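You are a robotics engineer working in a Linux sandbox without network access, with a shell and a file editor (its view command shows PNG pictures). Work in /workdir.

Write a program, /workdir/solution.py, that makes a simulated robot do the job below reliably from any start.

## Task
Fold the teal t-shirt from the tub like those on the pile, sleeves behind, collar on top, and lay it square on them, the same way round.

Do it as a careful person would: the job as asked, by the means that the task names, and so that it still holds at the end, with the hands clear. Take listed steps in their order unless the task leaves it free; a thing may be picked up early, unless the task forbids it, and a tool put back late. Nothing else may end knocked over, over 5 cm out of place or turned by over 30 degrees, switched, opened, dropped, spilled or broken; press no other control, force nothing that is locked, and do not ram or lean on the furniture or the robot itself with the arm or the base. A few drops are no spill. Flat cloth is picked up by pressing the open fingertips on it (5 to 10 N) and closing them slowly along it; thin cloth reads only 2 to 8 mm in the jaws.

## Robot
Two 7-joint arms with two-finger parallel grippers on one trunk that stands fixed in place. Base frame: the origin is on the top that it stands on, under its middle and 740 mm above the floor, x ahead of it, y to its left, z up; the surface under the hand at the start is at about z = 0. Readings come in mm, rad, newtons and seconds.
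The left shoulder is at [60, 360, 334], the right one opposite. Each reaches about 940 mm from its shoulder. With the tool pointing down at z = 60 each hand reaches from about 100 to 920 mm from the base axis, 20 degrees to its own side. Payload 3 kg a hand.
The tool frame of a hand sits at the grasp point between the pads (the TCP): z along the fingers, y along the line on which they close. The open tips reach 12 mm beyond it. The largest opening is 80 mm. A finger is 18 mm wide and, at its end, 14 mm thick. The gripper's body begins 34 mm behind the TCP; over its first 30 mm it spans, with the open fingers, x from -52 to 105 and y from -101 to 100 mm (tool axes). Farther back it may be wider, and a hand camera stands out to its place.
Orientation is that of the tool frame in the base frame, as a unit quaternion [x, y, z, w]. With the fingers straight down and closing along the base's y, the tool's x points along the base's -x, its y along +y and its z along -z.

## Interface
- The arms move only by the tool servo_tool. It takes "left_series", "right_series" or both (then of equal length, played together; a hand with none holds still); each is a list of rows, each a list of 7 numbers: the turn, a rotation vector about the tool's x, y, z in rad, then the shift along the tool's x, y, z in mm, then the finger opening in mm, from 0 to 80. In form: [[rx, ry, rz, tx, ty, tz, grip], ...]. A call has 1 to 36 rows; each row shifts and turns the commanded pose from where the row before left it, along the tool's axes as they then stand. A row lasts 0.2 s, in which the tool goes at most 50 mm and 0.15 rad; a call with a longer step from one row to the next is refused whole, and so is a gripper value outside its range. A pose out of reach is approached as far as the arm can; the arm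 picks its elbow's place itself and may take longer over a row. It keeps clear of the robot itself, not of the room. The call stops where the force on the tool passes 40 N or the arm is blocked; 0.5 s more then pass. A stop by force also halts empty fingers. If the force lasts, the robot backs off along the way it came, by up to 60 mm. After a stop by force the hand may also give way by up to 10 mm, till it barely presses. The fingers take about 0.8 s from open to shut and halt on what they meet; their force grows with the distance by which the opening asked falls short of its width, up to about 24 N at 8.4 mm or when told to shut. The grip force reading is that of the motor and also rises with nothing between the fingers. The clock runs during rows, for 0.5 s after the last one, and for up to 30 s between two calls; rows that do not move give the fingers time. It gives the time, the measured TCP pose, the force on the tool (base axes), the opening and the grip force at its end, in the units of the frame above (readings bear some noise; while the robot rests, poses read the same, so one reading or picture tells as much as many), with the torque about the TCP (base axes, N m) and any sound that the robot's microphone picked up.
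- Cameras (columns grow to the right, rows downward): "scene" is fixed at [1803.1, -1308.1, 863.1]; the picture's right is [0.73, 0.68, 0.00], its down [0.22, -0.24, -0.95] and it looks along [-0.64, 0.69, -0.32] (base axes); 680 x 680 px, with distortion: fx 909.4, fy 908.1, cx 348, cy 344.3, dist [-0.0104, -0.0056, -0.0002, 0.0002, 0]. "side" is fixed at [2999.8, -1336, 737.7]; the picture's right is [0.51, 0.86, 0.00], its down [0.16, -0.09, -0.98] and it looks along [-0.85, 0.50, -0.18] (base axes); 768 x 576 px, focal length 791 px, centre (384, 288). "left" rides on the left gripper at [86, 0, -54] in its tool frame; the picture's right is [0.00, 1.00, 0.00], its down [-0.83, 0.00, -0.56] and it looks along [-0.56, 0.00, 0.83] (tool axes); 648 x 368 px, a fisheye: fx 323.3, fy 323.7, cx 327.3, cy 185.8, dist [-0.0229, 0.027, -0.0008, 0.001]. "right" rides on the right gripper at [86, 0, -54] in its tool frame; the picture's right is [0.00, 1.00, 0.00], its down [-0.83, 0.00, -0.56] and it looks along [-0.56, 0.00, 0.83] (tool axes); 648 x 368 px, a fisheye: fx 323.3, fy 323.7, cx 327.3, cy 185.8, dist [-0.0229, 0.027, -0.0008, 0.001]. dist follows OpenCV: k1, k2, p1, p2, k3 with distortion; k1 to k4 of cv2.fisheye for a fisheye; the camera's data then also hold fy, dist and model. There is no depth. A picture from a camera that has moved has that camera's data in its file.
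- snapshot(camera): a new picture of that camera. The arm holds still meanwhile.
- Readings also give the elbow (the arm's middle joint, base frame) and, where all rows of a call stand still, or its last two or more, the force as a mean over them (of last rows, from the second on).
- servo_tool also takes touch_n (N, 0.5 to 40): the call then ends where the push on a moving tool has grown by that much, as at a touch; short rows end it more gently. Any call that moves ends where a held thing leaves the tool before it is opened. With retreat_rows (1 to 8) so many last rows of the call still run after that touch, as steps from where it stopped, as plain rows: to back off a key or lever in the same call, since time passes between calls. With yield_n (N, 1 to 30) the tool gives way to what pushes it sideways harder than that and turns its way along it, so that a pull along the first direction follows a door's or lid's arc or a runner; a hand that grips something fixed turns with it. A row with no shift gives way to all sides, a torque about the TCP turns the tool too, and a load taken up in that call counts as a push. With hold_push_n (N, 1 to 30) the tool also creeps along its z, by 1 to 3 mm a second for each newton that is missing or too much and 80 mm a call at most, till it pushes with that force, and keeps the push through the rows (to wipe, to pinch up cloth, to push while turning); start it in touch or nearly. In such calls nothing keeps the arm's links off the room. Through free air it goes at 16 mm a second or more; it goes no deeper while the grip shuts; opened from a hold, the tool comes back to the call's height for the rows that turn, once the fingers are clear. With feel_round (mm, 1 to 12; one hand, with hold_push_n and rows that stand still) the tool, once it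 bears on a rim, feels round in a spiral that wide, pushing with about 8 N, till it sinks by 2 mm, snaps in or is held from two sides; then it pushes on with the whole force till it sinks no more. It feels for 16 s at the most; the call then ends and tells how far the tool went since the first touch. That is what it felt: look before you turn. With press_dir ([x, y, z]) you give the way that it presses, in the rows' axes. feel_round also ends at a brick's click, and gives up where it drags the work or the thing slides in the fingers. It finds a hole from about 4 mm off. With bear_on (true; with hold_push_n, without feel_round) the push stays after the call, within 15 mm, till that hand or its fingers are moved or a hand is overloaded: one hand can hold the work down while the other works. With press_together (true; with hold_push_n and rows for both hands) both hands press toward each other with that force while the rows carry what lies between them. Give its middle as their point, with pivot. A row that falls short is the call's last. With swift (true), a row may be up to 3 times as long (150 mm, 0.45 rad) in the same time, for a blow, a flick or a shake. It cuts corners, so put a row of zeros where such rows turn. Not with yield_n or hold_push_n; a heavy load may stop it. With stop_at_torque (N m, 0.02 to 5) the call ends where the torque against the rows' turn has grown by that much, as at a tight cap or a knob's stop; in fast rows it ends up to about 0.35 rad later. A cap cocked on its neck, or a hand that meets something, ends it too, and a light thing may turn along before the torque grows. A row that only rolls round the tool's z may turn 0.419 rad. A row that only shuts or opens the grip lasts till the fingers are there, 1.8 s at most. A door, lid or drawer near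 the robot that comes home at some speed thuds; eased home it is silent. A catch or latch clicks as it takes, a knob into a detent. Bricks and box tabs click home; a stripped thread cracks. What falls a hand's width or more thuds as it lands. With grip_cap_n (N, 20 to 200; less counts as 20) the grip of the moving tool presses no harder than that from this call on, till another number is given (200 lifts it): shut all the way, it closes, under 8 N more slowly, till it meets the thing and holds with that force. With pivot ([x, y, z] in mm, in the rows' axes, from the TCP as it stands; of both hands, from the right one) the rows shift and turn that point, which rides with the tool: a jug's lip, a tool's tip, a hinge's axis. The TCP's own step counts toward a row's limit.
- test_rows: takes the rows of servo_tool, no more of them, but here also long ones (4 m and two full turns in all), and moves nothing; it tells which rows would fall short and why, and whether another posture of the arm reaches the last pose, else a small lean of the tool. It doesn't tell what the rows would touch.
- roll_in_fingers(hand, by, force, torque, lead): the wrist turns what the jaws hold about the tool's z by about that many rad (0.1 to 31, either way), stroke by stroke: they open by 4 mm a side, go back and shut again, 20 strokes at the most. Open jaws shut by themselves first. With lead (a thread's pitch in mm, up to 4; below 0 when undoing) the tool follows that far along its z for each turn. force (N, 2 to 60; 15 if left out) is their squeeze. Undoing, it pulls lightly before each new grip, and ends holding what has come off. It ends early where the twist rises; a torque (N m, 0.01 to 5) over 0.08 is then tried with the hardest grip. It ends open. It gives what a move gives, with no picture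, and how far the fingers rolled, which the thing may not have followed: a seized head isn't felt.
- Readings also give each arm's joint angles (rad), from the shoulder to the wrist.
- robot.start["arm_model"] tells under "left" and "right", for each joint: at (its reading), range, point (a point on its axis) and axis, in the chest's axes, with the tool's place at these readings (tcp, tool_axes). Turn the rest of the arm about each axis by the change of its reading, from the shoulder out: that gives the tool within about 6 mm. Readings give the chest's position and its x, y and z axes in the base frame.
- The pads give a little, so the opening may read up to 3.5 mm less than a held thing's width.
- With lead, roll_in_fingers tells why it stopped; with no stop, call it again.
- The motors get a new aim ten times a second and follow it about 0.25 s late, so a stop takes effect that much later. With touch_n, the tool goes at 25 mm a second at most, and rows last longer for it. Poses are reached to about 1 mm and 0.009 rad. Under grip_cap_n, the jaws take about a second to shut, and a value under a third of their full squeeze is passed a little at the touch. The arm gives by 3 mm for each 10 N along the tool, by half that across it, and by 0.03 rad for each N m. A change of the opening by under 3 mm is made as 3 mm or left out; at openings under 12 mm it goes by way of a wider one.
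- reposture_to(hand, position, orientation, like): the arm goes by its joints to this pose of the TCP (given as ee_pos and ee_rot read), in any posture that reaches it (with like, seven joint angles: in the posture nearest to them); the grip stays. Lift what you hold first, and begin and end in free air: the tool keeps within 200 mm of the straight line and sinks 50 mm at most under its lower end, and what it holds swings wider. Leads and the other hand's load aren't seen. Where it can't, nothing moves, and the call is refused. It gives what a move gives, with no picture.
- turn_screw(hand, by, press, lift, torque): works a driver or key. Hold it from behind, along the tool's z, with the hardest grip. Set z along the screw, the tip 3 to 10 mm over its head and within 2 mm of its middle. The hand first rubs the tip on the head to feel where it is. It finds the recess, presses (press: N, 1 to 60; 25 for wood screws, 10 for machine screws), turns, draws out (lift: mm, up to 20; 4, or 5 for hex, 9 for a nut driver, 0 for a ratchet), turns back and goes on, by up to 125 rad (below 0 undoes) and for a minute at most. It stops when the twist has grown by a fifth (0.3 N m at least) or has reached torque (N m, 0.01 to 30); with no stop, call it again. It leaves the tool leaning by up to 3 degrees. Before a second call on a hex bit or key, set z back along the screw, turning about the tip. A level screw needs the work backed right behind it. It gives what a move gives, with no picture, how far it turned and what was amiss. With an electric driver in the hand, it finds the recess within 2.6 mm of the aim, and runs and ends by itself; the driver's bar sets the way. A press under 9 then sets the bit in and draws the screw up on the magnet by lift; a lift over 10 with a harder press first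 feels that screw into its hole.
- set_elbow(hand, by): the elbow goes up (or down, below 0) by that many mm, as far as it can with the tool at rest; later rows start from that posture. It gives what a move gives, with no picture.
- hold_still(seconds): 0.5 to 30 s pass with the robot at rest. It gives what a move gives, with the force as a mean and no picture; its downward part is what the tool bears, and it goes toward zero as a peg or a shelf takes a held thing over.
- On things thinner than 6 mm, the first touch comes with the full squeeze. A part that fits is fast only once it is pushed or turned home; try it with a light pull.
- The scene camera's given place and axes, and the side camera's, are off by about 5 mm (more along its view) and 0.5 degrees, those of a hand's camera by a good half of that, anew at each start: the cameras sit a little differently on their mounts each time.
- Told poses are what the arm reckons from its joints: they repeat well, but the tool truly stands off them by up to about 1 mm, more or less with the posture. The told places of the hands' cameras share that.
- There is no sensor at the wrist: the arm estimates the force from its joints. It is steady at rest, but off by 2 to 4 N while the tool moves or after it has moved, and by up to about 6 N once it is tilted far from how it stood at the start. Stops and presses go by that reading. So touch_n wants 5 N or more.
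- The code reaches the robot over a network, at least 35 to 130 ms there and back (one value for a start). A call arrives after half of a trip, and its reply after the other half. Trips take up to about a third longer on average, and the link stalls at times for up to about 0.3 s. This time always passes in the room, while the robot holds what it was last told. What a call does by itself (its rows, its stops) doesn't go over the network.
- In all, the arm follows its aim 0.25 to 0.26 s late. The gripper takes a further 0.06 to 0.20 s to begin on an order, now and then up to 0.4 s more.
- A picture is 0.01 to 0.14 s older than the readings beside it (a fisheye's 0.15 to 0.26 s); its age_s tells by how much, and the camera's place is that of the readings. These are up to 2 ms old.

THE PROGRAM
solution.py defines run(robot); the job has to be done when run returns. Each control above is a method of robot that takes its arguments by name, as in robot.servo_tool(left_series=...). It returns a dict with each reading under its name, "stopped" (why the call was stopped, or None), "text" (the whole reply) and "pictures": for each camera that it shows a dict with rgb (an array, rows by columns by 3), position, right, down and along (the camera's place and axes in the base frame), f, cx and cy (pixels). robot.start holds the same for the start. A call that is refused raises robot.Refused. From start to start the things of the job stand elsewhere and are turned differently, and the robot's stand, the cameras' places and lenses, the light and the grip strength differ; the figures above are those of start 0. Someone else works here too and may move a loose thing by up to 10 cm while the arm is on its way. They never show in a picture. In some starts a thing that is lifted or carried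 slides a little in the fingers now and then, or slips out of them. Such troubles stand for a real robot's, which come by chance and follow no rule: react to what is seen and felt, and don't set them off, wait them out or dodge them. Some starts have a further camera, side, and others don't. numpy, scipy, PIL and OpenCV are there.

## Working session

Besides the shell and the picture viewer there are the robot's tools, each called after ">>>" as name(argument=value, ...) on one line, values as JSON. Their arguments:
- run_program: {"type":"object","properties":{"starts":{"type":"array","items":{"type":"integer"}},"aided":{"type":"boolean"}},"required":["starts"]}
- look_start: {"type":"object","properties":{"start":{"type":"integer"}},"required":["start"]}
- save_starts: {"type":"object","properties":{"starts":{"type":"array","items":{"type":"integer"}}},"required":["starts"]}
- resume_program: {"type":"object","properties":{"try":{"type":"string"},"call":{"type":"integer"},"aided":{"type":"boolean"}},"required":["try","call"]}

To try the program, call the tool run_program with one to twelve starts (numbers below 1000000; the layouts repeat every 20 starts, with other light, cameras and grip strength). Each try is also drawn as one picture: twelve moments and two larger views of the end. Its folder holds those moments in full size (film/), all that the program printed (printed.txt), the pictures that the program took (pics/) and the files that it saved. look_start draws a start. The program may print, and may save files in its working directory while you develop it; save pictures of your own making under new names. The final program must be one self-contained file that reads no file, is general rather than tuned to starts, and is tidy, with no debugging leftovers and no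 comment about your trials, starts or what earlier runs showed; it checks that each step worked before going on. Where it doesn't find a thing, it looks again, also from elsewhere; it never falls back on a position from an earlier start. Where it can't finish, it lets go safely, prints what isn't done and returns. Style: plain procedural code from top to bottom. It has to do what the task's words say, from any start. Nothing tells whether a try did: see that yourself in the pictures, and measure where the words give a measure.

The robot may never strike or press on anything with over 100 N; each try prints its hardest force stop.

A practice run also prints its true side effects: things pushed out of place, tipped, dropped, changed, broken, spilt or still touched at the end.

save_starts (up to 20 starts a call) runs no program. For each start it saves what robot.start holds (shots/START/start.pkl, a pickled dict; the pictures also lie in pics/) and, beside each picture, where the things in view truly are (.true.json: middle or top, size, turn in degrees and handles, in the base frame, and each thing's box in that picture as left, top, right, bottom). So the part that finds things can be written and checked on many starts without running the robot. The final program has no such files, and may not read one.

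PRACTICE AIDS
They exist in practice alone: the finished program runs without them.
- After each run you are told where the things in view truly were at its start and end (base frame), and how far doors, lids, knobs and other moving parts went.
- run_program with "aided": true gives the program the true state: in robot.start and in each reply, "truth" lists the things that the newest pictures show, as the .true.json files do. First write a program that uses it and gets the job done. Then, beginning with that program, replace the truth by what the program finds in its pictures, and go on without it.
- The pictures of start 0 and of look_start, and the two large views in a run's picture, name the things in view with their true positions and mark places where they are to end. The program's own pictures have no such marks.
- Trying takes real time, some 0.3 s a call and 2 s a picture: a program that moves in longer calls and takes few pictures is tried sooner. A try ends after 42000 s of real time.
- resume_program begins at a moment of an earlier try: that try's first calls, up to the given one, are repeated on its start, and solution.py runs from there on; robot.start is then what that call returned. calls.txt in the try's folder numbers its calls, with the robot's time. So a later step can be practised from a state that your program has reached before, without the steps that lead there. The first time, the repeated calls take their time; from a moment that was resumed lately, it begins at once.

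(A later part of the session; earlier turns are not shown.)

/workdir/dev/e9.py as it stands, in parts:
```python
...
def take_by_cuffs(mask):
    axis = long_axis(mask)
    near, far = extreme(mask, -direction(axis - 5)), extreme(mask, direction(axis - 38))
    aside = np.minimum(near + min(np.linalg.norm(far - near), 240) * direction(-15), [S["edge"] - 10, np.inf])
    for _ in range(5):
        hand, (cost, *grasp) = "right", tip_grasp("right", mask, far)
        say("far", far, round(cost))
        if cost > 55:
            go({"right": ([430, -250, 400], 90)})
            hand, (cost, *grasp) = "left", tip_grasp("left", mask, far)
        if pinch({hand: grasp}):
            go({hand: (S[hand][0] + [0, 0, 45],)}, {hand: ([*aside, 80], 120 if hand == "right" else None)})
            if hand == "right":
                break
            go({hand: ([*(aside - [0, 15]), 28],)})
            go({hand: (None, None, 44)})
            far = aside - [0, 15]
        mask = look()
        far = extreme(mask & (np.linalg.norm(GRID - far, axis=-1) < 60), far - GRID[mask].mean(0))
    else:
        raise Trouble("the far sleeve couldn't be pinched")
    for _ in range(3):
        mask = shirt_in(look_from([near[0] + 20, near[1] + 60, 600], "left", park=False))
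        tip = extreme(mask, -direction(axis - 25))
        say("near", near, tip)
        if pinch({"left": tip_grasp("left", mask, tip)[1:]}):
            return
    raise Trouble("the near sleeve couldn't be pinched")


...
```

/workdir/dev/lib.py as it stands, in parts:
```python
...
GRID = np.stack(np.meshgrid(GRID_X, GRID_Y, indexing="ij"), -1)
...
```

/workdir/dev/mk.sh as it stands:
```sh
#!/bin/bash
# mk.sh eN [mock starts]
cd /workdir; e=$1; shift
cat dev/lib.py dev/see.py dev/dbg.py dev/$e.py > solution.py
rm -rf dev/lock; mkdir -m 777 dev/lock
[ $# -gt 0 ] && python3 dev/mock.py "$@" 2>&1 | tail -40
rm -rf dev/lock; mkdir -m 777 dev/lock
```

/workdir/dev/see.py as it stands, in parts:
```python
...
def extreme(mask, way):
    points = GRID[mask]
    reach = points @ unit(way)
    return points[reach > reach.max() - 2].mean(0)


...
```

```bash
cd /workdir && cat dev/see.py dev/mock.py
```

```text
def hull_of(mask):
    corners = cv2.convexHull(np.argwhere(mask)[:, ::-1].astype(np.int32))
    return cv2.fillConvexPoly(np.zeros(mask.shape, np.uint8), corners, 1) > 0


def squareness(mask):
    """The share of its enclosing rectangle that a patch's hull fills."""
    size = cv2.minAreaRect(GRID[mask].astype(np.float32))[1]
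    return hull_of(mask).sum() * RES ** 2 / ((size[0] + RES) * (size[1] + RES))


def bounds(mask):
    return GRID[mask].min(0), GRID[mask].max(0)


def find_things(pic):
    """The mat's far edge, the tub, the pile and the loose shirt, or None if one of them isn't seen."""
    view, valid = top_view(pic, 0.0)
    smooth = cv2.GaussianBlur(view.astype(np.float32), (0, 0), 1.5) + 4
    red, _, blue = np.moveaxis(smooth / np.median(smooth[valid & (GRID[..., 0] < 300) & (abs(GRID[..., 1]) < 450)], axis=0), -1, 0)
    mats = blobs(valid & (red < 0.72 * blue) & (red < 0.9), 100000)
    shirts = sorted(blobs(teal(view) & valid, 15000), key=squareness)
    if not mats or len(shirts) != 2 or squareness(shirts[1]) < 0.88:
        return None
    rows = GRID_X[mats[0].sum(1) * RES > 200]
    beside = (GRID[..., 0] > rows[0] - 30) & (GRID[..., 0] < rows[-1]) & ~hull_of(shirts[1])
    tubs = blobs(ndimage.binary_opening(valid & beside & (blue > 1.3) & (red > 0.9), iterations=2), 25000)
    if not tubs:
        return None
    middle = GRID[mats[0]].mean(0)
    return rows[-1], min(tubs, key=lambda tub: np.linalg.norm(GRID[tub].mean(0) - middle)), shirts[1], shirts[0]


def extreme(mask, way):
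    points = GRID[mask]
    reach = points @ unit(way)
    return points[reach > reach.max() - 2].mean(0)


def long_axis(mask):
    """The heading of the patch's longest extent that runs away from the right arm."""
    return max(range(5, 71, 2), key=lambda angle: np.ptp(GRID[mask] @ direction(angle)))
"""Kinematic stand-in for the robot: catches crashes, over-long rows and reach trouble before a slow run. Hand pictures are drawn from a flat map."""
import pickle,json,sys,os,numpy as np,importlib.util,cv2
from scipy.spatial.transform import Rotation as Rot
class Refused(Exception): pass
SH={'left':np.array([60,360,334.]),'right':np.array([60,-360,334.])}
def chain(h,p,r):
    z=r.apply([0,0,1]); top=p-207*z; t=SH[h]-top; side=t-(t@z)*z; w=top+88*side/np.linalg.norm(side)
    d=w-SH[h]; L=min(np.linalg.norm(d),718); d/=np.linalg.norm(d); a=(326.6**2-392.8**2+L*L)/(2*L); up=np.array([0,0,1.])-d[2]*d; up/=np.linalg.norm(up)
    e=SH[h]+a*d+np.sqrt(max(326.6**2-a*a,0))*up
    P=[SH[h]-[0,0,k] for k in (300,200,100)]+list(np.linspace(SH[h],e,5))+list(np.linspace(e,w,7)[1:])+[top-40*z,top+20*z,top+80*z]
    return np.array(P),np.array([85]*3+[85,70,70,70,80]+[75,65,70,75,80,80]+[50,50,50.])
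class Mock:
    Refused=Refused
    def __init__(s,n):
        s.start=pickle.load(open(f'/workdir/shots/{n}/start.pkl','rb'))
        s.start['truth']=json.load(open(f'/workdir/shots/{n}/pics/000_scene.true.json'))['things']
        s.st={k:v for k,v in s.start.items() if k!='pictures'}; s.polys=lambda s:[]; s.gap=1e9; s.warn=set()
    def servo_tool(s,left_series=None,right_series=None,swift=False,**kw):
        k=3 if swift else 1
        if left_series and right_series: assert len(left_series)==len(right_series)
        tr={}
        if kw.get('touch_n'): left_series,right_series=left_series[:7],right_series[:7]
        for h,rows in (('left',left_series),('right',right_series)):
            p=np.array(s.st[h+'_ee_pos'],float); r=Rot.from_quat(s.st[h+'_ee_rot']); tr[h]=[(p,r)]
            if not rows: continue
            assert 1<=len(rows)<=36
            json.dumps(rows); tr[h]=[]
            for w in rows:
                assert np.linalg.norm(w[3:6])<=50*k and np.linalg.norm(w[:3])<=0.15*k and 0<=w[6]<=80,w
                p=p+r.apply(w[3:6]); r=r*Rot.from_rotvec(w[:3]); tr[h].append((p,r))
                z=r.apply([0,0,1]); t=SH[h]-(p-207*z); al=t@z; d=np.hypot(al,np.linalg.norm(t-al*z)-88)
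                if not 222<d<712: s.warn.add('t=%.0f %s wrist %d'%(s.st['time_s'],h,round(d,-1)))
                x=r.apply([-1,0,0]); az=np.degrees(np.arctan2(*(p-SH[h])[1::-1])); sg=1 if h=='left' else -1
                q=(np.degrees(np.arctan2(x[1],x[0]))-az+45*sg+180)%360-180
                if abs(q)>155: s.warn.add('t=%.0f %s q7'%(s.st['time_s'],h))
            s.st[h+'_ee_pos']=p.round(1).tolist(); s.st[h+'_ee_rot']=r.as_quat().tolist(); s.st[h+'_grip_width']=max(rows[-1][6],3.5)
        B=np.array([[x,y,z] for x,y in ((-52,-100),(-52,100),(-52,0),(45,100),(45,-100),(105,0)) for z in (-34,-64)]+[[0,0,0]]+[[x,y,z] for x,y in ((50,0),(-50,0),(0,50),(0,-50)) for z in (-130,-200,-280)],float)
        for i in range(max(map(len,tr.values()))):
            a,b=(tr[h][min(i,len(tr[h])-1)] for h in SH)
            g=np.linalg.norm((a[0]+a[1].apply(B))[:,None]-(b[0]+b[1].apply(B)),axis=-1).min()
            if g<0 and min(a[0][2],b[0][2])>-1: s.warn.add('t=%.0f hands %d'%(s.st['time_s'],round(g,-1)))
            (pa,ra),(pb,rb)=chain('left',*a),chain('right',*b)
            g=(np.linalg.norm(pa[:,None]-pb,axis=-1)-ra[:,None]-rb)
            g[-3:,-3:]=99; g=g.min()
            if g<-6: s.warn.add('t=%.0f ARMS %d'%(s.st['time_s'],round(g,-1)))
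        s.st['time_s']+=0.5+0.2*len(left_series or right_series)
        return dict(s.st,pictures={})
    def test_rows(s,**kw): return dict(s.st,**{'every row is in reach':''})
    def snapshot(s,camera):
        pic=dict(s.start['pictures'][camera])
        if camera in SH:
            p=np.array(s.st[camera+'_ee_pos']); r=Rot.from_quat(s.st[camera+'_ee_rot'])
            pic.update(position=p+r.apply([86,0,-54]),right=r.apply([0,1,0]),down=r.apply([-.826,0,-.564]),along=r.apply([-.564,0,.826]))
            im=np.full((368,648,3),(190,140,90),np.uint8)
            for poly,z,col in s.polys(s):
                poly=np.array(poly,float); poly=np.concatenate([np.linspace(a,b,12) for a,b in zip(poly,np.roll(poly,-1,0))])
                cv2.fillPoly(im,[s.mod.project(pic,np.c_[poly,np.full(len(poly),z)]).round().astype(np.int32)],col)
            pic['rgb']=im
        return dict(time_s=s.st['time_s'],truth=s.st['truth'],pictures={camera:pic})
def load():
    os.chdir('/tmp'); sp=importlib.util.spec_from_file_location('sol','/workdir/solution.py'); m=importlib.util.module_from_spec(sp); sp.loader.exec_module(m); return m
if __name__=='__main__':
    for n in sys.argv[1:]:
        m=load(); r=Mock(int(n)); r.mod=m
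        T=r.start['truth']; px,py=[t for t in T if t['name'].startswith('folded')][0]['centre'][:2]; tx,ty=[t for t in T if 'tub' in t['name']][0]['centre'][:2]
        sh=[t for t in T if t['name']=='teal t-shirt'][0]; N,F=np.array(sh['own_corners'])[2:,:2]; a=(F-N)/np.linalg.norm(F-N); nn=np.array([-a[1],a[0]])
        rect=lambda x,y,w,h:[(x-w,y-h),(x+w,y-h),(x+w,y+h),(x-w,y+h)]
        place=m.place
        def spy(*k):
            out=place(*k); m.S['end']=out; return out
        m.place=spy
        def polys(s):
            st=m.S.get('stage','flat'); TE=(40,110,100)
            out=[(rect(px-6,py+359,177,227),0,(110,108,108)),(rect(tx,ty,150,115),30,(235,225,210)),(rect(px,py,114,94),34,TE),(rect(px+85,py,10,40),42,(200,40,30))]
            if st=='heap': return out+[([N+a*u+nn*v for u,v in [(-18,-4),(-10,25),(-5,70),(70,110),(150,165),(220,82),(216,9),(180,-50),(110,-115),(60,-70),(20,-50),(-10,-25)]],4,TE)]
            end,way,_=m.S['end']; e=np.array([-way[1],way[0]])
            if not m.S.get('flung'): return out+[([end-way*u+e*v for u,v in [(-20,215),(130,190),(260,140),(260,-140),(130,-190),(-20,-215)]],4,TE)]
            half={'flat':[(0,162),(262,164),(250,205),(330,238),(385,150),(412,70),(430,46),(419,25),(417,0)],'strip':[(0,88),(405,88),(430,46),(417,0)],'pack':[(200,90),(410,90),(430,46),(417,0)]}[st]
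            return out+[([end-way*(u-20)+e*v for u,v in half+[(u,-v) for u,v in half[::-1]]],4,TE),([end-way*(u-20)+e*v for u,v in rect(250,0,30,40)],4,(200,40,30))]
        fl=m.fling
        def spy2(*k):
            out=fl(*k); m.S['flung']=1; return out
        m.fling=spy2
        r.polys=polys
        import time; t0=time.process_time(); m.run(r); L=open('/tmp/log.txt').read().split('\n')
        print(n,'t=%.0f cpu=%.0f'%(r.st['time_s'],time.process_time()-t0),[' '.join(l.split()[1:]) for l in L if 'place' in l],[l.split()[1] for l in L if 'pinch' in l],' '.join(sorted(r.warn)))
```

```bash
cd /workdir && python3 - <<'E'
import re
s=open('dev/e9.py').read()
s=s.replace("""        far = extreme(mask & (np.linalg.norm(GRID - far, axis=-1) < 60), far - GRID[mask].mean(0))
""","""        gap = np.linalg.norm(GRID - far, axis=-1)
        far = extreme(mask & (gap < gap[mask].min() + 50), far - GRID[mask].mean(0))
""")
open('dev/e9.py','w').write(s)
m=open('dev/mock.py').read()
m=m.replace("""            s.st[h+'_ee_pos']=p.round(1).tolist();""","""            if h=='left' and rows[-1][6]==44 and s.st['left_grip_width']<5 and not right_series: s.moved=p[:2]
            s.st[h+'_ee_pos']=p.round(1).tolist();""")
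m=m.replace("""            if st=='heap': return""","""            a=getattr(s,'moved',F)-N; a=a/np.linalg.norm(a); nn=np.array([-a[1],a[0]])
            if st=='heap': return""")
open('dev/mock.py','w').write(m)
E
ls shots; dev/mk.sh e9 0 1 2 3 4 5 6 7 11 12 13 14 16 17
```

```text
0
1
10
11
12
13
14
15
16
17
18
19
2
3
4
5
6
7
8
9
VARIANT 0 82 84 53 slow 44 180 True
0 t=138 cpu=7 ['0 [410.0, 20.0] 0', '2 [650.0, 10.0] 0'] ['4', '0', '0', '0', '0', '0', '0'] 
VARIANT 1 82 84 53 fast 44 180 False
1 t=118 cpu=5 ['0 [410.0, 20.0] 0', '1 [670.0, 30.0] 0'] ['6', '0', '0', '0', '0', '0'] 
VARIANT 2 70 80 53 slow 44 0 True
2 t=119 cpu=4 ['5 [620.0, 190.0] 0', '6 [630.0, 170.0] 0'] ['16', '0', '0', '0', '0', '0'] 
VARIANT 3 70 80 53 fast 44 180 True
3 t=132 cpu=4 ['7 [350.0, -120.0] 10', '2 [610.0, -100.0] 5'] ['0', '0', '4', '0', '0', '0', '0'] t=5 right q7
VARIANT 4 82 84 45 fast 44 180 True
4 t=133 cpu=6 ['8 [350.0, 200.0] -10', '6 [630.0, 170.0] 0'] ['4', '0', '1', '0', '0', '0', '3'] t=31 ARMS -10
VARIANT 5 74 77 45 slow 44 0 False
5 t=133 cpu=5 ['15 [580.0, 110.0] 0', '8 [520.0, 70.0] 0'] ['4', '0', '0', '2', '0', '8', '3'] 
VARIANT 6 74 77 53 fast 64 180 True
6 t=129 cpu=4 ['0 [410.0, -70.0] 0', '2 [650.0, -80.0] 0'] ['0', '0', '0', '0', '0', '0', '0'] 
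VARIANT 7 82 84 53 slow 64 180 True
7 t=125 cpu=4 ['0 [410.0, 20.0] 0', '1 [660.0, 30.0] 0'] ['0', '0', '0', '0', '0', '0'] 
VARIANT 8 78 82 53 table 44 0 True
11 t=142 cpu=4 ['10 [580.0, -60.0] 0', '2 [560.0, -50.0] 5'] ['0', '0', '1', '0', '0', '0', '13'] 
VARIANT 9 74 77 53 table 44 180 False
12 t=151 cpu=6 ['1 [410.0, 120.0] -5', '1 [670.0, 130.0] 0'] ['6', '0', '3', '0', '0', '0', '0', '3'] t=32 ARMS -10 t=39 ARMS -10
VARIANT 10 62 80 53 fast 44 180 True
13 t=121 cpu=4 ['0 [410.0, 20.0] 0', '2 [650.0, 10.0] 0'] ['0', '0', '0', '0', '0', '0'] 
VARIANT 11 74 77 60 fast 44 0 True
14 t=116 cpu=4 ['3 [620.0, 70.0] 0', '1 [610.0, 80.0] 0'] ['1', '0', '0', '0', '0', '0'] 
VARIANT 12 82 84 53 slow 44 180 True
16 t=141 cpu=4 ['43 [240.0, 220.0] -30', '41 [480.0, 100.0] 0'] ['6', '0', '1', '0', '19', '59', '0'] t=31 ARMS -10 t=40 ARMS -10
VARIANT 13 82 84 53 fast 44 180 False
17 t=134 cpu=4 ['8 [350.0, 180.0] -10', '7 [620.0, 170.0] 0'] ['4', '3', '0', '0', '0', '0', '0'] 
```

>>> run_program(starts=[100,81,82,83,85,86,87,91,92,93,94,97], aided=true)

```text
start 100: the program ran to its end; ended at 35 s after 12 calls; force stops 0; side effects: child tee is still touched; picture: runs/013_start100/film.png
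truly, at the start (base frame, mm): teal t-shirt middle [587.0, 171.0, 31.0], its own corners (two of the hem, then the upper outer ends) [[577.0, 204.0, 8.0], [569.0, 178.0, 1.0], [499.0, 116.0, 1.0], [688.0, 195.0, 2.0]], the middle of its top edge [603.0, 127.0, 2.0], 21% lying open; white washing tub middle [533.0, 404.0, 35.0], turned 89.0 degrees; folded teal t-shirt middle [534.0, -325.0, 31.0], turned 91.0 degrees; folded teal t-shirt middle [535.0, -328.0, 10.0], turned 89.0 degrees; cutlery caddy middle [530.0, 470.0, -145.0], turned 90.0 degrees
truly, at the end (base frame, mm): teal t-shirt middle [602.0, -130.0, 137.0], its own corners (two of the hem, then the upper outer ends) [[518.0, -139.0, 73.0], [649.0, -119.0, 2.0], [558.0, -41.0, 1.0], [587.0, -140.0, 363.0]], the middle of its top edge [551.0, -139.0, 143.0], 15% lying open; folded teal t-shirt middle [534.0, -325.0, 31.0], turned 91.0 degrees; folded teal t-shirt middle [535.0, -328.0, 10.0], turned 89.0 degrees; white washing tub middle [533.0, 404.0, 35.0], turned 89.0 degrees
VARIANT 4 82 84 45 fast 44 180 True
EXC alf, phi))
    ~~~~~^^^^^^^^^^^^^^^^^^^^^^^^^^^^^^^^^^^^^^^^^^^^^^^^^^^^^^^^^^^^^^^^^^^^^^^^^
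  File "solution.py", line 513, in carry
    raise Trouble("the shirt slipped out of the fingers")
<run_path>.Trouble: the shirt slipped out of the fingers

start 81: the program ran to its end; ended at 148 s after 52 calls; force stops 0; side effects: none; picture: runs/013_start81/film.png
truly, at the start (base frame, mm): teal t-shirt middle [571.0, 138.0, 31.0], its own corners (two of the hem, then the upper outer ends) [[573.0, 172.0, 8.0], [557.0, 150.0, 1.0], [470.0, 115.0, 1.0], [674.0, 126.0, 2.0]], the middle of its top edge [571.0, 90.0, 2.0], 21% lying open; white washing tub middle [539.0, 431.0, 35.0], turned 92.0 degrees; folded teal t-shirt middle [534.0, -325.0, 31.0], turned 91.0 degrees; folded teal t-shirt middle [535.0, -328.0, 10.0], turned 89.0 degrees
truly, at the end (base frame, mm): teal t-shirt middle [414.0, -343.0, 50.0], its own corners (two of the hem, then the upper outer ends) [[448.0, -429.0, 10.0], [393.0, -253.0, 1.0], [424.0, -350.0, 46.0], [415.0, -353.0, 13.0]], the middle of its top edge [383.0, -352.0, 2.0], 17% lying open; folded teal t-shirt middle [534.0, -325.0, 31.0], turned 91.0 degrees; folded teal t-shirt middle [535.0, -328.0, 10.0], turned 89.0 degrees; white linen tray middle [435.0, -390.0, -170.0], turned 90.0 degrees; white washing tub middle [539.0, 431.0, 35.0], turned 92.0 degrees
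VARIANT 1 82 84 53 fast 44 180 False

start 82: the program ran to its end; ended at 45 s after 15 calls; force stops 0; side effects: child tee is still touched; picture: runs/013_start82/film.png
truly, at the start (base frame, mm): teal t-shirt middle [480.0, 277.0, 31.0], its own corners (two of the hem, then the upper outer ends) [[468.0, 309.0, 8.0], [461.0, 283.0, 1.0], [395.0, 217.0, 1.0], [579.0, 306.0, 2.0]], the middle of its top edge [498.0, 233.0, 2.0], 21% lying open; white washing tub middle [490.0, 560.0, 35.0], turned 90.0 degrees; folded teal t-shirt middle [484.0, -175.0, 31.0], turned 91.0 degrees; folded teal t-shirt middle [485.0, -178.0, 10.0], turned 89.0 degrees
truly, at the end (base frame, mm): teal t-shirt middle [437.0, 18.0, 134.0], its own corners (two of the hem, then the upper outer ends) [[399.0, 0.0, 54.0], [490.0, 44.0, 2.0], [406.0, 134.0, 1.0], [429.0, -13.0, 376.0]], the middle of its top edge [373.0, -36.0, 144.0], 16% lying open; folded teal t-shirt middle [484.0, -175.0, 31.0], turned 91.0 degrees; white washing tub middle [490.0, 560.0, 35.0], turned 90.0 degrees; folded teal t-shirt middle [485.0, -178.0, 10.0], turned 89.0 degrees
VARIANT 8 78 82 53 table 44 0 True
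EXC e, z, most, phi, step=5), touch_n=5)
    ~~~~~^^^^^^^^^^^^^^^^^^^^^^^^^^^^^^^^^^^^^^^^^^^^^^^
  File "solution.py", line 513, in carry
    raise Trouble("the shirt slipped out of the fingers")
<run_path>.Trouble: the shirt slipped out of the fingers

start 83: the program ran to its end; ended at 33 s after 12 calls; force stops 0; side effects: child tee is still touched; picture: runs/013_start83/film.png
truly, at the start (base frame, mm): teal t-shirt middle [477.0, -22.0, 31.0], its own corners (two of the hem, then the upper outer ends) [[461.0, 8.0, 8.0], [458.0, -19.0, 1.0], [400.0, -92.0, 1.0], [572.0, 19.0, 2.0]], the middle of its top edge [501.0, -63.0, 2.0], 22% lying open; white washing tub middle [482.0, 256.0, 35.0], turned 89.0 degrees; folded teal t-shirt middle [484.0, -475.0, 31.0], turned 91.0 degrees; folded teal t-shirt middle [485.0, -478.0, 10.0], turned 89.0 degrees
truly, at the end (base frame, mm): teal t-shirt middle [549.0, -163.0, 122.0], its own corners (two of the hem, then the upper outer ends) [[551.0, -223.0, 34.0], [541.0, -88.0, 2.0], [427.0, -120.0, 1.0], [582.0, -216.0, 383.0]], the middle of its top edge [578.0, -243.0, 132.0], 18% lying open; white washing tub middle [482.0, 256.0, 35.0], turned 89.0 degrees; folded teal t-shirt middle [484.0, -475.0, 31.0], turned 91.0 degrees
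VARIANT 9 74 77 53 table 44 180 False
EXC alf, phi))
    ~~~~~^^^^^^^^^^^^^^^^^^^^^^^^^^^^^^^^^^^^^^^^^^^^^^^^^^^^^^^^^^^^^^^^^^^^^^^^^
  File "solution.py", line 513, in carry
    raise Trouble("the shirt slipped out of the fingers")
<run_path>.Trouble: the shirt slipped out of the fingers

start 85: the program ran to its end; ended at 168 s after 58 calls; force stops 0; side effects: none; picture: runs/013_start85/film.png
truly, at the start (base frame, mm): teal t-shirt middle [466.0, 244.0, 31.0], its own corners (two of the hem, then the upper outer ends) [[469.0, 278.0, 8.0], [452.0, 257.0, 1.0], [364.0, 226.0, 1.0], [569.0, 227.0, 2.0]], the middle of its top edge [464.0, 196.0, 2.0], 21% lying open; white washing tub middle [443.0, 503.0, 35.0], turned 90.0 degrees; folded teal t-shirt middle [434.0, -225.0, 31.0], turned 91.0 degrees
truly, at the end (base frame, mm): teal t-shirt middle [412.0, -228.0, 57.0], its own corners (two of the hem, then the upper outer ends) [[318.0, -268.0, 43.0], [315.0, -160.0, 40.0], [373.0, -259.0, 60.0], [361.0, -199.0, 63.0]], the middle of its top edge [309.0, -231.0, 49.0], 26% lying open; folded teal t-shirt middle [434.0, -225.0, 31.0], turned 91.0 degrees; folded teal t-shirt middle [435.0, -228.0, 10.0], turned 89.0 degrees; white washing tub middle [443.0, 503.0, 35.0], turned 90.0 degrees; white linen tray middle [335.0, -290.0, -170.0], turned 90.0 degrees
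VARIANT 10 62 80 53 fast 44 180 True

start 86: the program ran to its end; ended at 48 s after 15 calls; force stops 0; side effects: child tee is still touched; picture: runs/013_start86/film.png
truly, at the start (base frame, mm): teal t-shirt middle [566.0, 47.0, 31.0], its own corners (two of the hem, then the upper outer ends) [[544.0, 73.0, 8.0], [547.0, 46.0, 1.0], [506.0, -38.0, 1.0], [650.0, 107.0, 2.0]], the middle of its top edge [598.0, 11.0, 2.0], 21% lying open; white washing tub middle [529.0, 312.0, 35.0], turned 90.0 degrees; folded teal t-shirt middle [527.0, -419.0, 31.0], turned 91.0 degrees; folded teal t-shirt middle [528.0, -423.0, 10.0], turned 89.0 degrees
truly, at the end (base frame, mm): teal t-shirt middle [482.0, -280.0, 129.0], its own corners (two of the hem, then the upper outer ends) [[461.0, -359.0, 50.0], [555.0, -213.0, 14.0], [440.0, -169.0, 1.0], [474.0, -330.0, 366.0]], the middle of its top edge [447.0, -362.0, 132.0], 18% lying open; folded teal t-shirt middle [527.0, -419.0, 31.0], turned 91.0 degrees; folded teal t-shirt middle [528.0, -423.0, 10.0], turned 89.0 degrees; white washing tub middle [529.0, 312.0, 35.0], turned 90.0 degrees
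VARIANT 2 70 80 53 slow 44 0 True
EXC e, z, most, phi, step=5), touch_n=5)
    ~~~~~^^^^^^^^^^^^^^^^^^^^^^^^^^^^^^^^^^^^^^^^^^^^^^^
  File "solution.py", line 513, in carry
    raise Trouble("the shirt slipped out of the fingers")
<run_path>.Trouble: the shirt slipped out of the fingers

start 87: the program ran to its end; ended at 44 s after 15 calls; force stops 0; side effects: child tee is still touched; picture: runs/013_start87/film.png
truly, at the start (base frame, mm): teal t-shirt middle [498.0, 132.0, 31.0], its own corners (two of the hem, then the upper outer ends) [[491.0, 166.0, 8.0], [481.0, 141.0, 1.0], [405.0, 86.0, 1.0], [601.0, 146.0, 2.0]], the middle of its top edge [510.0, 86.0, 2.0], 21% lying open; white washing tub middle [547.0, 417.0, 35.0], turned 90.0 degrees; folded teal t-shirt middle [534.0, -325.0, 31.0], turned 91.0 degrees; folded teal t-shirt middle [535.0, -328.0, 10.0], turned 89.0 degrees
truly, at the end (base frame, mm): teal t-shirt middle [596.0, -198.0, 198.0], its own corners (two of the hem, then the upper outer ends) [[654.0, -178.0, 105.0], [608.0, -148.0, 8.0], [548.0, -236.0, 43.0], [599.0, -229.0, 381.0]], the middle of its top edge [635.0, -259.0, 213.0], 14% lying open; folded teal t-shirt middle [534.0, -325.0, 31.0], turned 91.0 degrees; folded teal t-shirt middle [535.0, -328.0, 10.0], turned 89.0 degrees; white washing tub middle [547.0, 417.0, 35.0], turned 90.0 degrees
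VARIANT 7 82 84 53 slow 64 180 True
EXC e, z, most, phi, step=5), touch_n=5)
    ~~~~~^^^^^^^^^^^^^^^^^^^^^^^^^^^^^^^^^^^^^^^^^^^^^^^
  File "solution.py", line 513, in carry
    raise Trouble("the shirt slipped out of the fingers")
<run_path>.Trouble: the shirt slipped out of the fingers

start 91: the program ran to its end; ended at 35 s after 13 calls; force stops 0; side effects: child tee is still touched; picture: runs/013_start91/film.png
truly, at the start (base frame, mm): teal t-shirt middle [479.0, 24.0, 31.0], its own corners (two of the hem, then the upper outer ends) [[473.0, 58.0, 8.0], [462.0, 33.0, 1.0], [386.0, -21.0, 1.0], [582.0, 36.0, 2.0]], the middle of its top edge [490.0, -22.0, 2.0], 21% lying open; folded teal t-shirt middle [434.0, -425.0, 31.0], turned 91.0 degrees; folded teal t-shirt middle [435.0, -428.0, 10.0], turned 89.0 degrees; white washing tub middle [431.0, 308.0, 35.0], turned 89.0 degrees
truly, at the end (base frame, mm): teal t-shirt middle [504.0, -53.0, 56.0], its own corners (two of the hem, then the upper outer ends) [[514.0, 19.0, 6.0], [484.0, 14.0, 1.0], [379.0, -14.0, 1.0], [570.0, -180.0, 232.0]], the middle of its top edge [531.0, -72.0, 6.0], 25% lying open; folded teal t-shirt middle [434.0, -425.0, 31.0], turned 91.0 degrees; folded teal t-shirt middle [435.0, -428.0, 10.0], turned 89.0 degrees; white washing tub middle [431.0, 308.0, 35.0], turned 89.0 degrees; fill valve body middle [420.0, -260.0, -142.0], turned 90.0 degrees
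VARIANT 0 82 84 53 slow 44 180 True
EXC e, z, most, phi, step=5), touch_n=5)
    ~~~~~^^^^^^^^^^^^^^^^^^^^^^^^^^^^^^^^^^^^^^^^^^^^^^^
  File "solution.py", line 513, in carry
    raise Trouble("the shirt slipped out of the fingers")
<run_path>.Trouble: the shirt slipped out of the fingers

start 92: the program ran to its end; ended at 173 s after 60 calls; force stops 0; side effects: none; picture: runs/013_start92/film.png
truly, at the start (base frame, mm): teal t-shirt middle [493.0, 238.0, 31.0], its own corners (two of the hem, then the upper outer ends) [[472.0, 265.0, 8.0], [474.0, 238.0, 1.0], [428.0, 156.0, 1.0], [580.0, 293.0, 2.0]], the middle of its top edge [523.0, 201.0, 2.0], 22% lying open; white washing tub middle [552.0, 503.0, 35.0], turned 89.0 degrees; folded teal t-shirt middle [534.0, -225.0, 31.0], turned 91.0 degrees; folded teal t-shirt middle [535.0, -228.0, 10.0], turned 89.0 degrees
truly, at the end (base frame, mm): teal t-shirt middle [520.0, -228.0, 57.0], its own corners (two of the hem, then the upper outer ends) [[439.0, -320.0, 40.0], [434.0, -194.0, 49.0], [497.0, -246.0, 46.0], [457.0, -211.0, 48.0]], the middle of its top edge [413.0, -220.0, 21.0], 27% lying open; folded teal t-shirt middle [534.0, -225.0, 31.0], turned 91.0 degrees; folded teal t-shirt middle [535.0, -228.0, 10.0], turned 89.0 degrees; white linen tray middle [435.0, -290.0, -170.0], turned 90.0 degrees; white washing tub middle [552.0, 503.0, 35.0], turned 89.0 degrees
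VARIANT 3 70 80 53 fast 44 180 True

start 93: the program ran to its end; ended at 30 s after 12 calls; force stops 0; side effects: child tee is still touched; picture: runs/013_start93/film.png
truly, at the start (base frame, mm): teal t-shirt middle [493.0, 148.0, 31.0], its own corners (two of the hem, then the upper outer ends) [[489.0, 182.0, 8.0], [477.0, 158.0, 1.0], [397.0, 109.0, 1.0], [597.0, 155.0, 2.0]], the middle of its top edge [502.0, 102.0, 2.0], 21% lying open; white washing tub middle [533.0, 410.0, 35.0], turned 90.0 degrees; folded teal t-shirt middle [534.0, -325.0, 31.0], turned 91.0 degrees; folded teal t-shirt middle [535.0, -328.0, 10.0], turned 89.0 degrees; cutlery caddy middle [530.0, 470.0, -145.0], turned 90.0 degrees
truly, at the end (base frame, mm): teal t-shirt middle [510.0, 123.0, 31.0], its own corners (two of the hem, then the upper outer ends) [[493.0, 180.0, 5.0], [478.0, 158.0, 1.0], [396.0, 109.0, 1.0], [608.0, 42.0, 101.0]], the middle of its top edge [500.0, 101.0, 2.0], 25% lying open; new diaphragm middle [525.0, -10.0, -172.0], turned 90.0 degrees; white spares tray middle [525.0, -10.0, -179.0], turned 90.0 degrees; caddy grid middle [515.0, 205.0, -169.0], turned 90.0 degrees; fill valve body middle [520.0, -160.0, -142.0], turned 90.0 degrees; cream drip tray middle [480.0, 200.0, -174.0], turned 90.0 degrees; folded teal t-shirt middle [534.0, -325.0, 31.0], turned 91.0 degrees; folded teal t-shirt middle [535.0, -328.0, 10.0], turned 89.0 degrees; caddy grid middle [515.0, 283.0, -169.0], turned 90.0 degrees; white washing tub middle [533.0, 410.0, 35.0], turned 90.0 degrees; thumb nut middle [538.0, -65.0, -324.0], turned 90.0 degrees
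VARIANT 5 74 77 45 slow 44 0 False
EXC alf, phi))
    ~~~~~^^^^^^^^^^^^^^^^^^^^^^^^^^^^^^^^^^^^^^^^^^^^^^^^^^^^^^^^^^^^^^^^^^^^^^^^^
  File "solution.py", line 513, in carry
    raise Trouble("the shirt slipped out of the fingers")
<run_path>.Trouble: the shirt slipped out of the fingers

start 94: the program ran to its end; ended at 149 s after 52 calls; force stops 0; side effects: none; picture: runs/013_start94/film.png
truly, at the start (base frame, mm): teal t-shirt middle [463.0, 200.0, 31.0], its own corners (two of the hem, then the upper outer ends) [[454.0, 233.0, 8.0], [446.0, 207.0, 1.0], [375.0, 146.0, 1.0], [565.0, 223.0, 2.0]], the middle of its top edge [479.0, 155.0, 2.0], 21% lying open; white washing tub middle [498.0, 463.0, 35.0], turned 90.0 degrees; folded teal t-shirt middle [484.0, -275.0, 31.0], turned 91.0 degrees
truly, at the end (base frame, mm): teal t-shirt middle [341.0, -235.0, 37.0], its own corners (two of the hem, then the upper outer ends) [[389.0, -356.0, 12.0], [389.0, -181.0, 23.0], [334.0, -201.0, 19.0], [374.0, -299.0, 1.0]], the middle of its top edge [326.0, -191.0, 1.0], 21% lying open; folded teal t-shirt middle [484.0, -275.0, 31.0], turned 91.0 degrees; folded teal t-shirt middle [485.0, -278.0, 10.0], turned 89.0 degrees; white washing tub middle [498.0, 463.0, 35.0], turned 90.0 degrees; white linen tray middle [385.0, -340.0, -170.0], turned 90.0 degrees
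VARIANT 6 74 77 53 fast 64 180 True

start 97: the program ran to its end; ended at 186 s after 68 calls; force stops 0; side effects: none; picture: runs/013_start97/film.png
truly, at the start (base frame, mm): teal t-shirt middle [520.0, 306.0, 31.0], its own corners (two of the hem, then the upper outer ends) [[513.0, 340.0, 8.0], [503.0, 315.0, 1.0], [427.0, 260.0, 1.0], [623.0, 320.0, 2.0]], the middle of its top edge [532.0, 260.0, 2.0], 21% lying open; white washing tub middle [504.0, 546.0, 35.0], turned 88.0 degrees; folded teal t-shirt middle [484.0, -175.0, 31.0], turned 91.0 degrees; folded teal t-shirt middle [485.0, -178.0, 10.0], turned 89.0 degrees; caddy handle middle [370.0, 350.0, -146.0], turned 90.0 degrees; new diaphragm middle [475.0, 140.0, -172.0], turned 90.0 degrees; caddy divider middle [462.0, 258.0, -147.0], turned 90.0 degrees; fill valve body middle [470.0, -10.0, -142.0], turned 90.0 degrees
truly, at the end (base frame, mm): teal t-shirt middle [496.0, -177.0, 54.0], its own corners (two of the hem, then the upper outer ends) [[451.0, -189.0, 50.0], [405.0, -91.0, 43.0], [460.0, -186.0, 51.0], [409.0, -265.0, 44.0]], the middle of its top edge [408.0, -75.0, 64.0], 29% lying open; folded teal t-shirt middle [484.0, -175.0, 31.0], turned 91.0 degrees; folded teal t-shirt middle [485.0, -178.0, 10.0], turned 89.0 degrees; white washing tub middle [504.0, 546.0, 35.0], turned 88.0 degrees; white linen tray middle [385.0, -240.0, -170.0], turned 90.0 degrees
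VARIANT 11 74 77 60 fast 44 0 True
```

```bash
cd /workdir; for s in 100 82 83 86 87 91 93; do echo "== $s"; grep -v "Traceback\|File\|\^\|~\|raise\|main\|carry\|half =\|outward" runs/013_start$s/log.txt | grep -v truth | cut -c1-210 | sed 's/ r=[0-9]*//; s/ q3=[-0-9.]*//g' | tail -n +6; done
```

```text
== 100
    top 36.3 edge 700.0 tub [364.0, 332.0] [690.0, 570.0]
    far [689.4, 209.4] 35
    pinch 8 right [668.0, 218.0] 230 lean 28
#5 t=14.8 move 19 {}   | l 379,479,419 F1,0,0 w80.0 f0 | r 668,218,18 F0,0,2 w40.0 f0
#6 t=18.1 move 5 {'hold_push_n': 7, 'grip_cap_n': 20}   | l 379,479,419 F1,0,0 w80.0 f0 | r 670,220,17 F0,0,7 w3.1 f23
#7 t=22.0 move 16 {}   | l 379,479,419 F1,0,0 w80.0 f0 | r 689,44,77 F1,0,0 w3.1 f22
#8 t=25.8 move 12 {}   | l 441,166,514 F0,0,0 w80.0 f0 | r 690,43,76 F0,0,0 w3.1 f22
#9 t=25.8 snap | l 441,166,514 F0,0,0 w80.0 f0 | r 690,43,76 F0,0,0 w3.1 f22
    near [477.6, 105.2] [476.8, 108.8]
    pinch 0 left [476.0, 108.0] -90 lean 0
#10 t=28.7 move 16 {} SHORT  | l 456,140,345 F1,0,0 w40.0 f0 | r 690,43,76 F0,0,0 w3.1 f21
#11 t=31.0 move 5 {'hold_push_n': 7, 'grip_cap_n': 20} SHORT  | l 456,141,343 F3,-1,-1 w40.0 f0 | r 690,43,76 F0,0,0 w3.1 f22
    place 0 [400.0, 10.0] 0
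#12 t=35.1 move 10 {}   | l 599,168,391 F1,0,1 w0.0 f23 | r 598,-150,389 F1,0,1 w3.1 f22
<run_path>.Trouble: the shirt slipped out of the fingers
== 82
    top 32.9 edge 660.0 tub [324.0, 464.0] [658.0, 750.0]
    far [589.1, 323.1] 55
    pinch 27 right [568.0, 332.0] 230 lean 32
#5 t=12.6 move 18 {}   | l 380,479,420 F-1,0,0 w79.9 f0 | r 567,330,17 F-2,0,5 w40.0 f0
#6 t=15.7 move 5 {'hold_push_n': 7, 'grip_cap_n': 20}   | l 380,480,420 F-1,0,0 w79.9 f0 | r 569,332,17 F0,0,6 w3.2 f20
#7 t=19.6 move 16 {}   | l 380,480,420 F-1,0,0 w79.9 f0 | r 610,142,75 F0,0,0 w3.2 f19
#8 t=22.6 move 12 {}   | l 343,265,514 F-1,0,-1 w79.9 f0 | r 610,142,74 F0,0,0 w3.2 f19
#9 t=22.6 snap | l 343,265,514 F-1,0,-1 w79.9 f0 | r 610,142,74 F0,0,0 w3.2 f19
    near [380.6, 206.6] [376.8, 204.8]
    pinch 0 left [400.0, 204.0] -110 lean 0
#10 t=24.6 move 14 {} SHORT  | l 376,229,282 F-1,1,1 w40.0 f0 | r 610,142,74 F0,0,0 w3.2 f19
#11 t=26.0 move 5 {'hold_push_n': 7, 'grip_cap_n': 20} SHORT  | l 376,228,282 F0,1,1 w40.0 f0 | r 610,142,74 F0,0,0 w3.2 f19
    place 4 [630.0, 200.0] 0
#12 t=28.1 move 9 {} SHORT  | l 376,229,291 F0,0,0 w19.1 f0 | r 610,143,105 F0,0,0 w3.2 f19
#13 t=35.9 move 77 {'touch_n': 5}   | l 400,324,336 F0,0,0 w0.0 f21 | r 526,58,238 F0,0,-1 w3.2 f19
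#14 t=43.6 move 77 {'touch_n': 5}   | l 426,421,383 F-1,0,1 w0.0 f21 | r 442,-24,371 F0,0,-2 w3.2 f19
#15 t=45.2 move 77 {'touch_n': 5}   | l 429,435,390 F0,0,0 w0.0 f22 | r 430,-35,390 F0,0,0 w3.2 f19
<run_path>.Trouble: the shirt slipped out of the fingers
== 83
    top 40.0 edge 660.0 tub [316.0, 178.0] [654.0, 412.0]
    far [581.3, 32.3] 21
    pinch 0 right [568.0, 20.0] 170 lean 0
#5 t=14.5 move 18 {}   | l 380,479,420 F0,0,0 w80.0 f0 | r 569,20,19 F1,2,-1 w40.0 f0
#6 t=17.3 move 5 {'hold_push_n': 7, 'grip_cap_n': 20}   | l 380,479,420 F0,0,0 w80.0 f0 | r 571,21,15 F1,1,5 w2.9 f27
#7 t=19.6 move 8 {}   | l 381,479,420 F0,0,0 w80.0 f0 | r 616,-165,75 F0,3,0 w2.8 f26
#8 t=23.3 move 12 {}   | l 353,-40,514 F1,-1,-1 w80.0 f0 | r 615,-165,75 F0,3,0 w2.8 f26
#9 t=23.3 snap | l 353,-40,514 F1,-1,-1 w80.0 f0 | r 615,-165,75 F0,3,0 w2.8 f26
    near [389.7, -104.3] [372.3, -92.7]
    pinch 0 left [396.0, -92.0] -110 lean 0
#10 t=25.6 move 14 {} SHORT  | l 352,-42,509 F1,-1,0 w40.0 f0 | r 615,-165,75 F0,3,0 w2.8 f26
#11 t=28.5 move 5 {'hold_push_n': 7, 'grip_cap_n': 20} SHORT  | l 358,-41,497 F1,-1,0 w40.0 f0 | r 615,-165,75 F0,3,0 w2.8 f26
    place 6 [370.0, -80.0] 5
#12 t=32.5 move 15 {}   | l 556,96,389 F0,0,0 w0.0 f16 | r 583,-222,389 F0,0,-3 w2.8 f26
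<run_path>.Trouble: the shirt slipped out of the fingers
== 86
    top 28.3 edge 702.0 tub [364.0, 236.0] [696.0, 472.0]
    far [648.7, 126.0] 24
    pinch 0 right [626.0, 128.0] 70 lean 4
#5 t=14.7 move 19 {}   | l 379,479,419 F0,-1,-1 w80.1 f0 | r 630,127,18 F0,1,1 w40.0 f0
#6 t=18.4 move 5 {'hold_push_n': 7, 'grip_cap_n': 20}   | l 379,479,419 F0,-1,-1 w80.1 f0 | r 630,127,15 F0,0,6 w3.4 f20
#7 t=21.4 move 8 {}   | l 379,480,419 F0,-1,-1 w80.1 f0 | r 691,-110,75 F1,0,0 w3.4 f20
#8 t=25.1 move 12 {}   | l 456,10,514 F0,-1,0 w80.1 f0 | r 691,-110,75 F1,0,-1 w3.4 f20
#9 t=25.1 snap | l 456,10,514 F0,-1,0 w80.1 f0 | r 691,-110,75 F1,0,-1 w3.4 f20
    near [493.7, -49.7] [464.0, -43.0]
    pinch 0 left [486.0, -42.0] -110 lean 0
#10 t=27.6 move 14 {} SHORT  | l 466,-8,376 F0,0,0 w40.0 f0 | r 690,-110,75 F1,0,-1 w3.4 f20
#11 t=28.4 move 5 {'hold_push_n': 7, 'grip_cap_n': 20} SHORT  | l 466,-7,375 F0,0,0 w40.0 f0 | r 691,-110,75 F1,0,-1 w3.4 f20
    place 1 [670.0, -80.0] 0
#12 t=29.7 move 11 {} SHORT  | l 467,-8,384 F0,0,0 w20.2 f0 | r 691,-110,105 F0,0,-1 w3.4 f20
#13 t=37.5 move 83 {'touch_n': 5}   | l 467,62,388 F0,0,0 w0.0 f24 | r 595,-199,227 F1,1,0 w3.1 f20
#14 t=45.3 move 83 {'touch_n': 5}   | l 468,133,391 F0,0,0 w0.0 f24 | r 499,-287,349 F0,0,0 w3.1 f20
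#15 t=48.1 move 83 {'touch_n': 5}   | l 469,155,392 F0,-1,0 w0.0 f24 | r 470,-315,387 F0,0,-1 w3.1 f20
<run_path>.Trouble: the shirt slipped out of the fingers
== 87
    top 35.3 edge 706.0 tub [390.0, 344.0] [704.0, 582.0]
    far [611.0, 154.0] 21
    pinch 0 right [594.0, 152.0] 170 lean 0
#5 t=13.8 move 18 {}   | l 379,480,419 F-1,-2,1 w80.0 f0 | r 596,151,16 F0,-2,1 w40.0 f0
#6 t=16.8 move 5 {'hold_push_n': 7, 'grip_cap_n': 20}   | l 379,480,420 F-1,-2,1 w80.0 f0 | r 597,151,14 F1,-4,7 w3.8 f18
#7 t=19.0 move 8 {}   | l 379,480,419 F-1,-2,1 w80.0 f0 | r 614,15,75 F0,-3,0 w3.5 f17
#8 t=22.3 move 12 {}   | l 352,136,516 F0,0,0 w80.0 f0 | r 615,15,75 F0,-2,0 w3.5 f17
#9 t=22.3 snap | l 352,136,516 F0,0,0 w80.0 f0 | r 615,15,75 F0,-2,0 w3.5 f17
    near [388.6, 76.9] [384.7, 77.7]
    pinch 0 left [406.0, 84.0] -150 lean 0
#10 t=24.3 move 13 {} SHORT  | l 376,114,341 F0,0,0 w40.0 f0 | r 615,15,75 F0,-3,0 w3.5 f18
#11 t=25.1 move 5 {'hold_push_n': 7, 'grip_cap_n': 20} SHORT  | l 376,114,340 F0,0,0 w40.0 f0 | r 615,15,75 F0,-3,0 w3.5 f18
    place 0 [400.0, 10.0] 0
#12 t=27.3 move 12 {} SHORT  | l 376,114,349 F-1,0,0 w9.9 f0 | r 614,14,105 F1,-3,-2 w3.5 f17
#13 t=35.1 move 75 {'touch_n': 5}   | l 484,177,368 F0,-1,0 w0.0 f0 | r 608,-100,242 F0,-1,0 w3.5 f17
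#14 t=43.0 move 75 {'touch_n': 5}   | l 591,240,388 F0,0,0 w0.0 f1 | r 601,-215,378 F1,-1,0 w3.5 f16
#15 t=44.2 move 75 {'touch_n': 5}   | l 600,244,390 F1,-1,0 w0.0 f1 | r 600,-225,391 F0,0,0 w3.5 f17
<run_path>.Trouble: the shirt slipped out of the fingers
== 91
    top 48.1 edge 614.0 tub [260.0, 200.0] [586.0, 468.0]
    far [599.3, 45.7] 21
    pinch 0 right [582.0, 38.0] 150 lean 0
#5 t=15.2 move 18 {}   | l 380,479,419 F0,2,0 w79.9 f0 | r 583,39,19 F0,0,-1 w40.0 f0
#6 t=18.3 move 5 {'hold_push_n': 7, 'grip_cap_n': 20}   | l 380,479,419 F0,2,0 w79.9 f0 | r 584,39,15 F-1,-1,5 w3.3 f19
#7 t=19.9 move 5 {}   | l 380,479,419 F0,2,0 w79.9 f0 | r 602,-92,76 F-2,0,-2 w3.0 f19
#8 t=23.0 move 12 {}   | l 337,29,516 F0,0,-2 w79.9 f0 | r 602,-92,76 F1,-1,-2 w3.0 f19
#9 t=23.0 snap | l 337,29,516 F0,0,-2 w79.9 f0 | r 602,-92,76 F1,-1,-2 w3.0 f19
    near [373.3, -30.0] [367.0, -28.0]
    pinch 0 left [390.0, -32.0] -130 lean 0
#10 t=24.5 move 13 {} SHORT  | l 352,12,406 F0,0,0 w40.0 f0 | r 602,-92,76 F0,-1,-2 w3.0 f19
#11 t=25.2 move 5 {'hold_push_n': 7, 'grip_cap_n': 20} SHORT  | l 352,13,406 F0,0,0 w40.0 f0 | r 602,-92,76 F0,-1,-1 w3.0 f19
    place 20 [340.0, -50.0] 0
#12 t=26.8 move 13 {} SHORT  | l 352,13,414 F0,0,0 w15.2 f0 | r 602,-92,95 F-1,-2,-3 w3.0 f19
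#13 t=34.7 move 72 {'touch_n': 5}  row 36 (right hand): the force on the tool changed by as mu | l 443,95,403 F0,0,-1 w0.0 f24 | r 572,-185,237 F0,0,-2 w3.0 f18
<run_path>.Trouble: the shirt slipped out of the fingers
== 93
    top 45.0 edge 714.0 tub [378.0, 298.0] [704.0, 568.0]
    far [611.4, 160.6] 20
    pinch 0 right [594.0, 156.0] 150 lean 0
#5 t=14.5 move 18 {}   | l 380,480,420 F1,0,1 w80.0 f0 | r 597,156,19 F0,-1,2 w40.0 f0
#6 t=17.4 move 5 {'hold_push_n': 7, 'grip_cap_n': 20}   | l 379,480,420 F1,0,1 w80.0 f0 | r 598,157,15 F0,0,5 w2.7 f23
#7 t=19.0 move 5 {}   | l 380,480,420 F0,0,1 w80.0 f0 | r 610,35,77 F1,-1,0 w2.6 f23
#8 t=22.1 move 12 {}   | l 350,155,514 F1,2,1 w80.0 f0 | r 611,35,77 F0,-1,0 w2.6 f23
#9 t=22.1 snap | l 350,155,514 F1,2,1 w80.0 f0 | r 611,35,77 F0,-1,0 w2.6 f23
    near [386.2, 96.0] [379.0, 104.0]
    pinch 0 left [400.0, 100.0] -130 lean 0
#10 t=24.1 move 13 {} SHORT  | l 377,127,311 F2,0,2 w40.0 f0 | r 611,35,77 F0,0,0 w2.6 f23
#11 t=27.9 move 5 {'hold_push_n': 7, 'grip_cap_n': 20} SHORT  | l 377,127,308 F0,0,0 w40.0 f0 | r 611,35,77 F2,-1,0 w2.6 f23
    place 1 [680.0, 10.0] 0
#12 t=30.1 move 10 {} SHORT  | l 376,127,318 F0,0,1 w0.0 f0 | r 612,35,107 F0,-2,0 w2.6 f23
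<run_path>.Trouble: the shirt slipped out of the fingers
```

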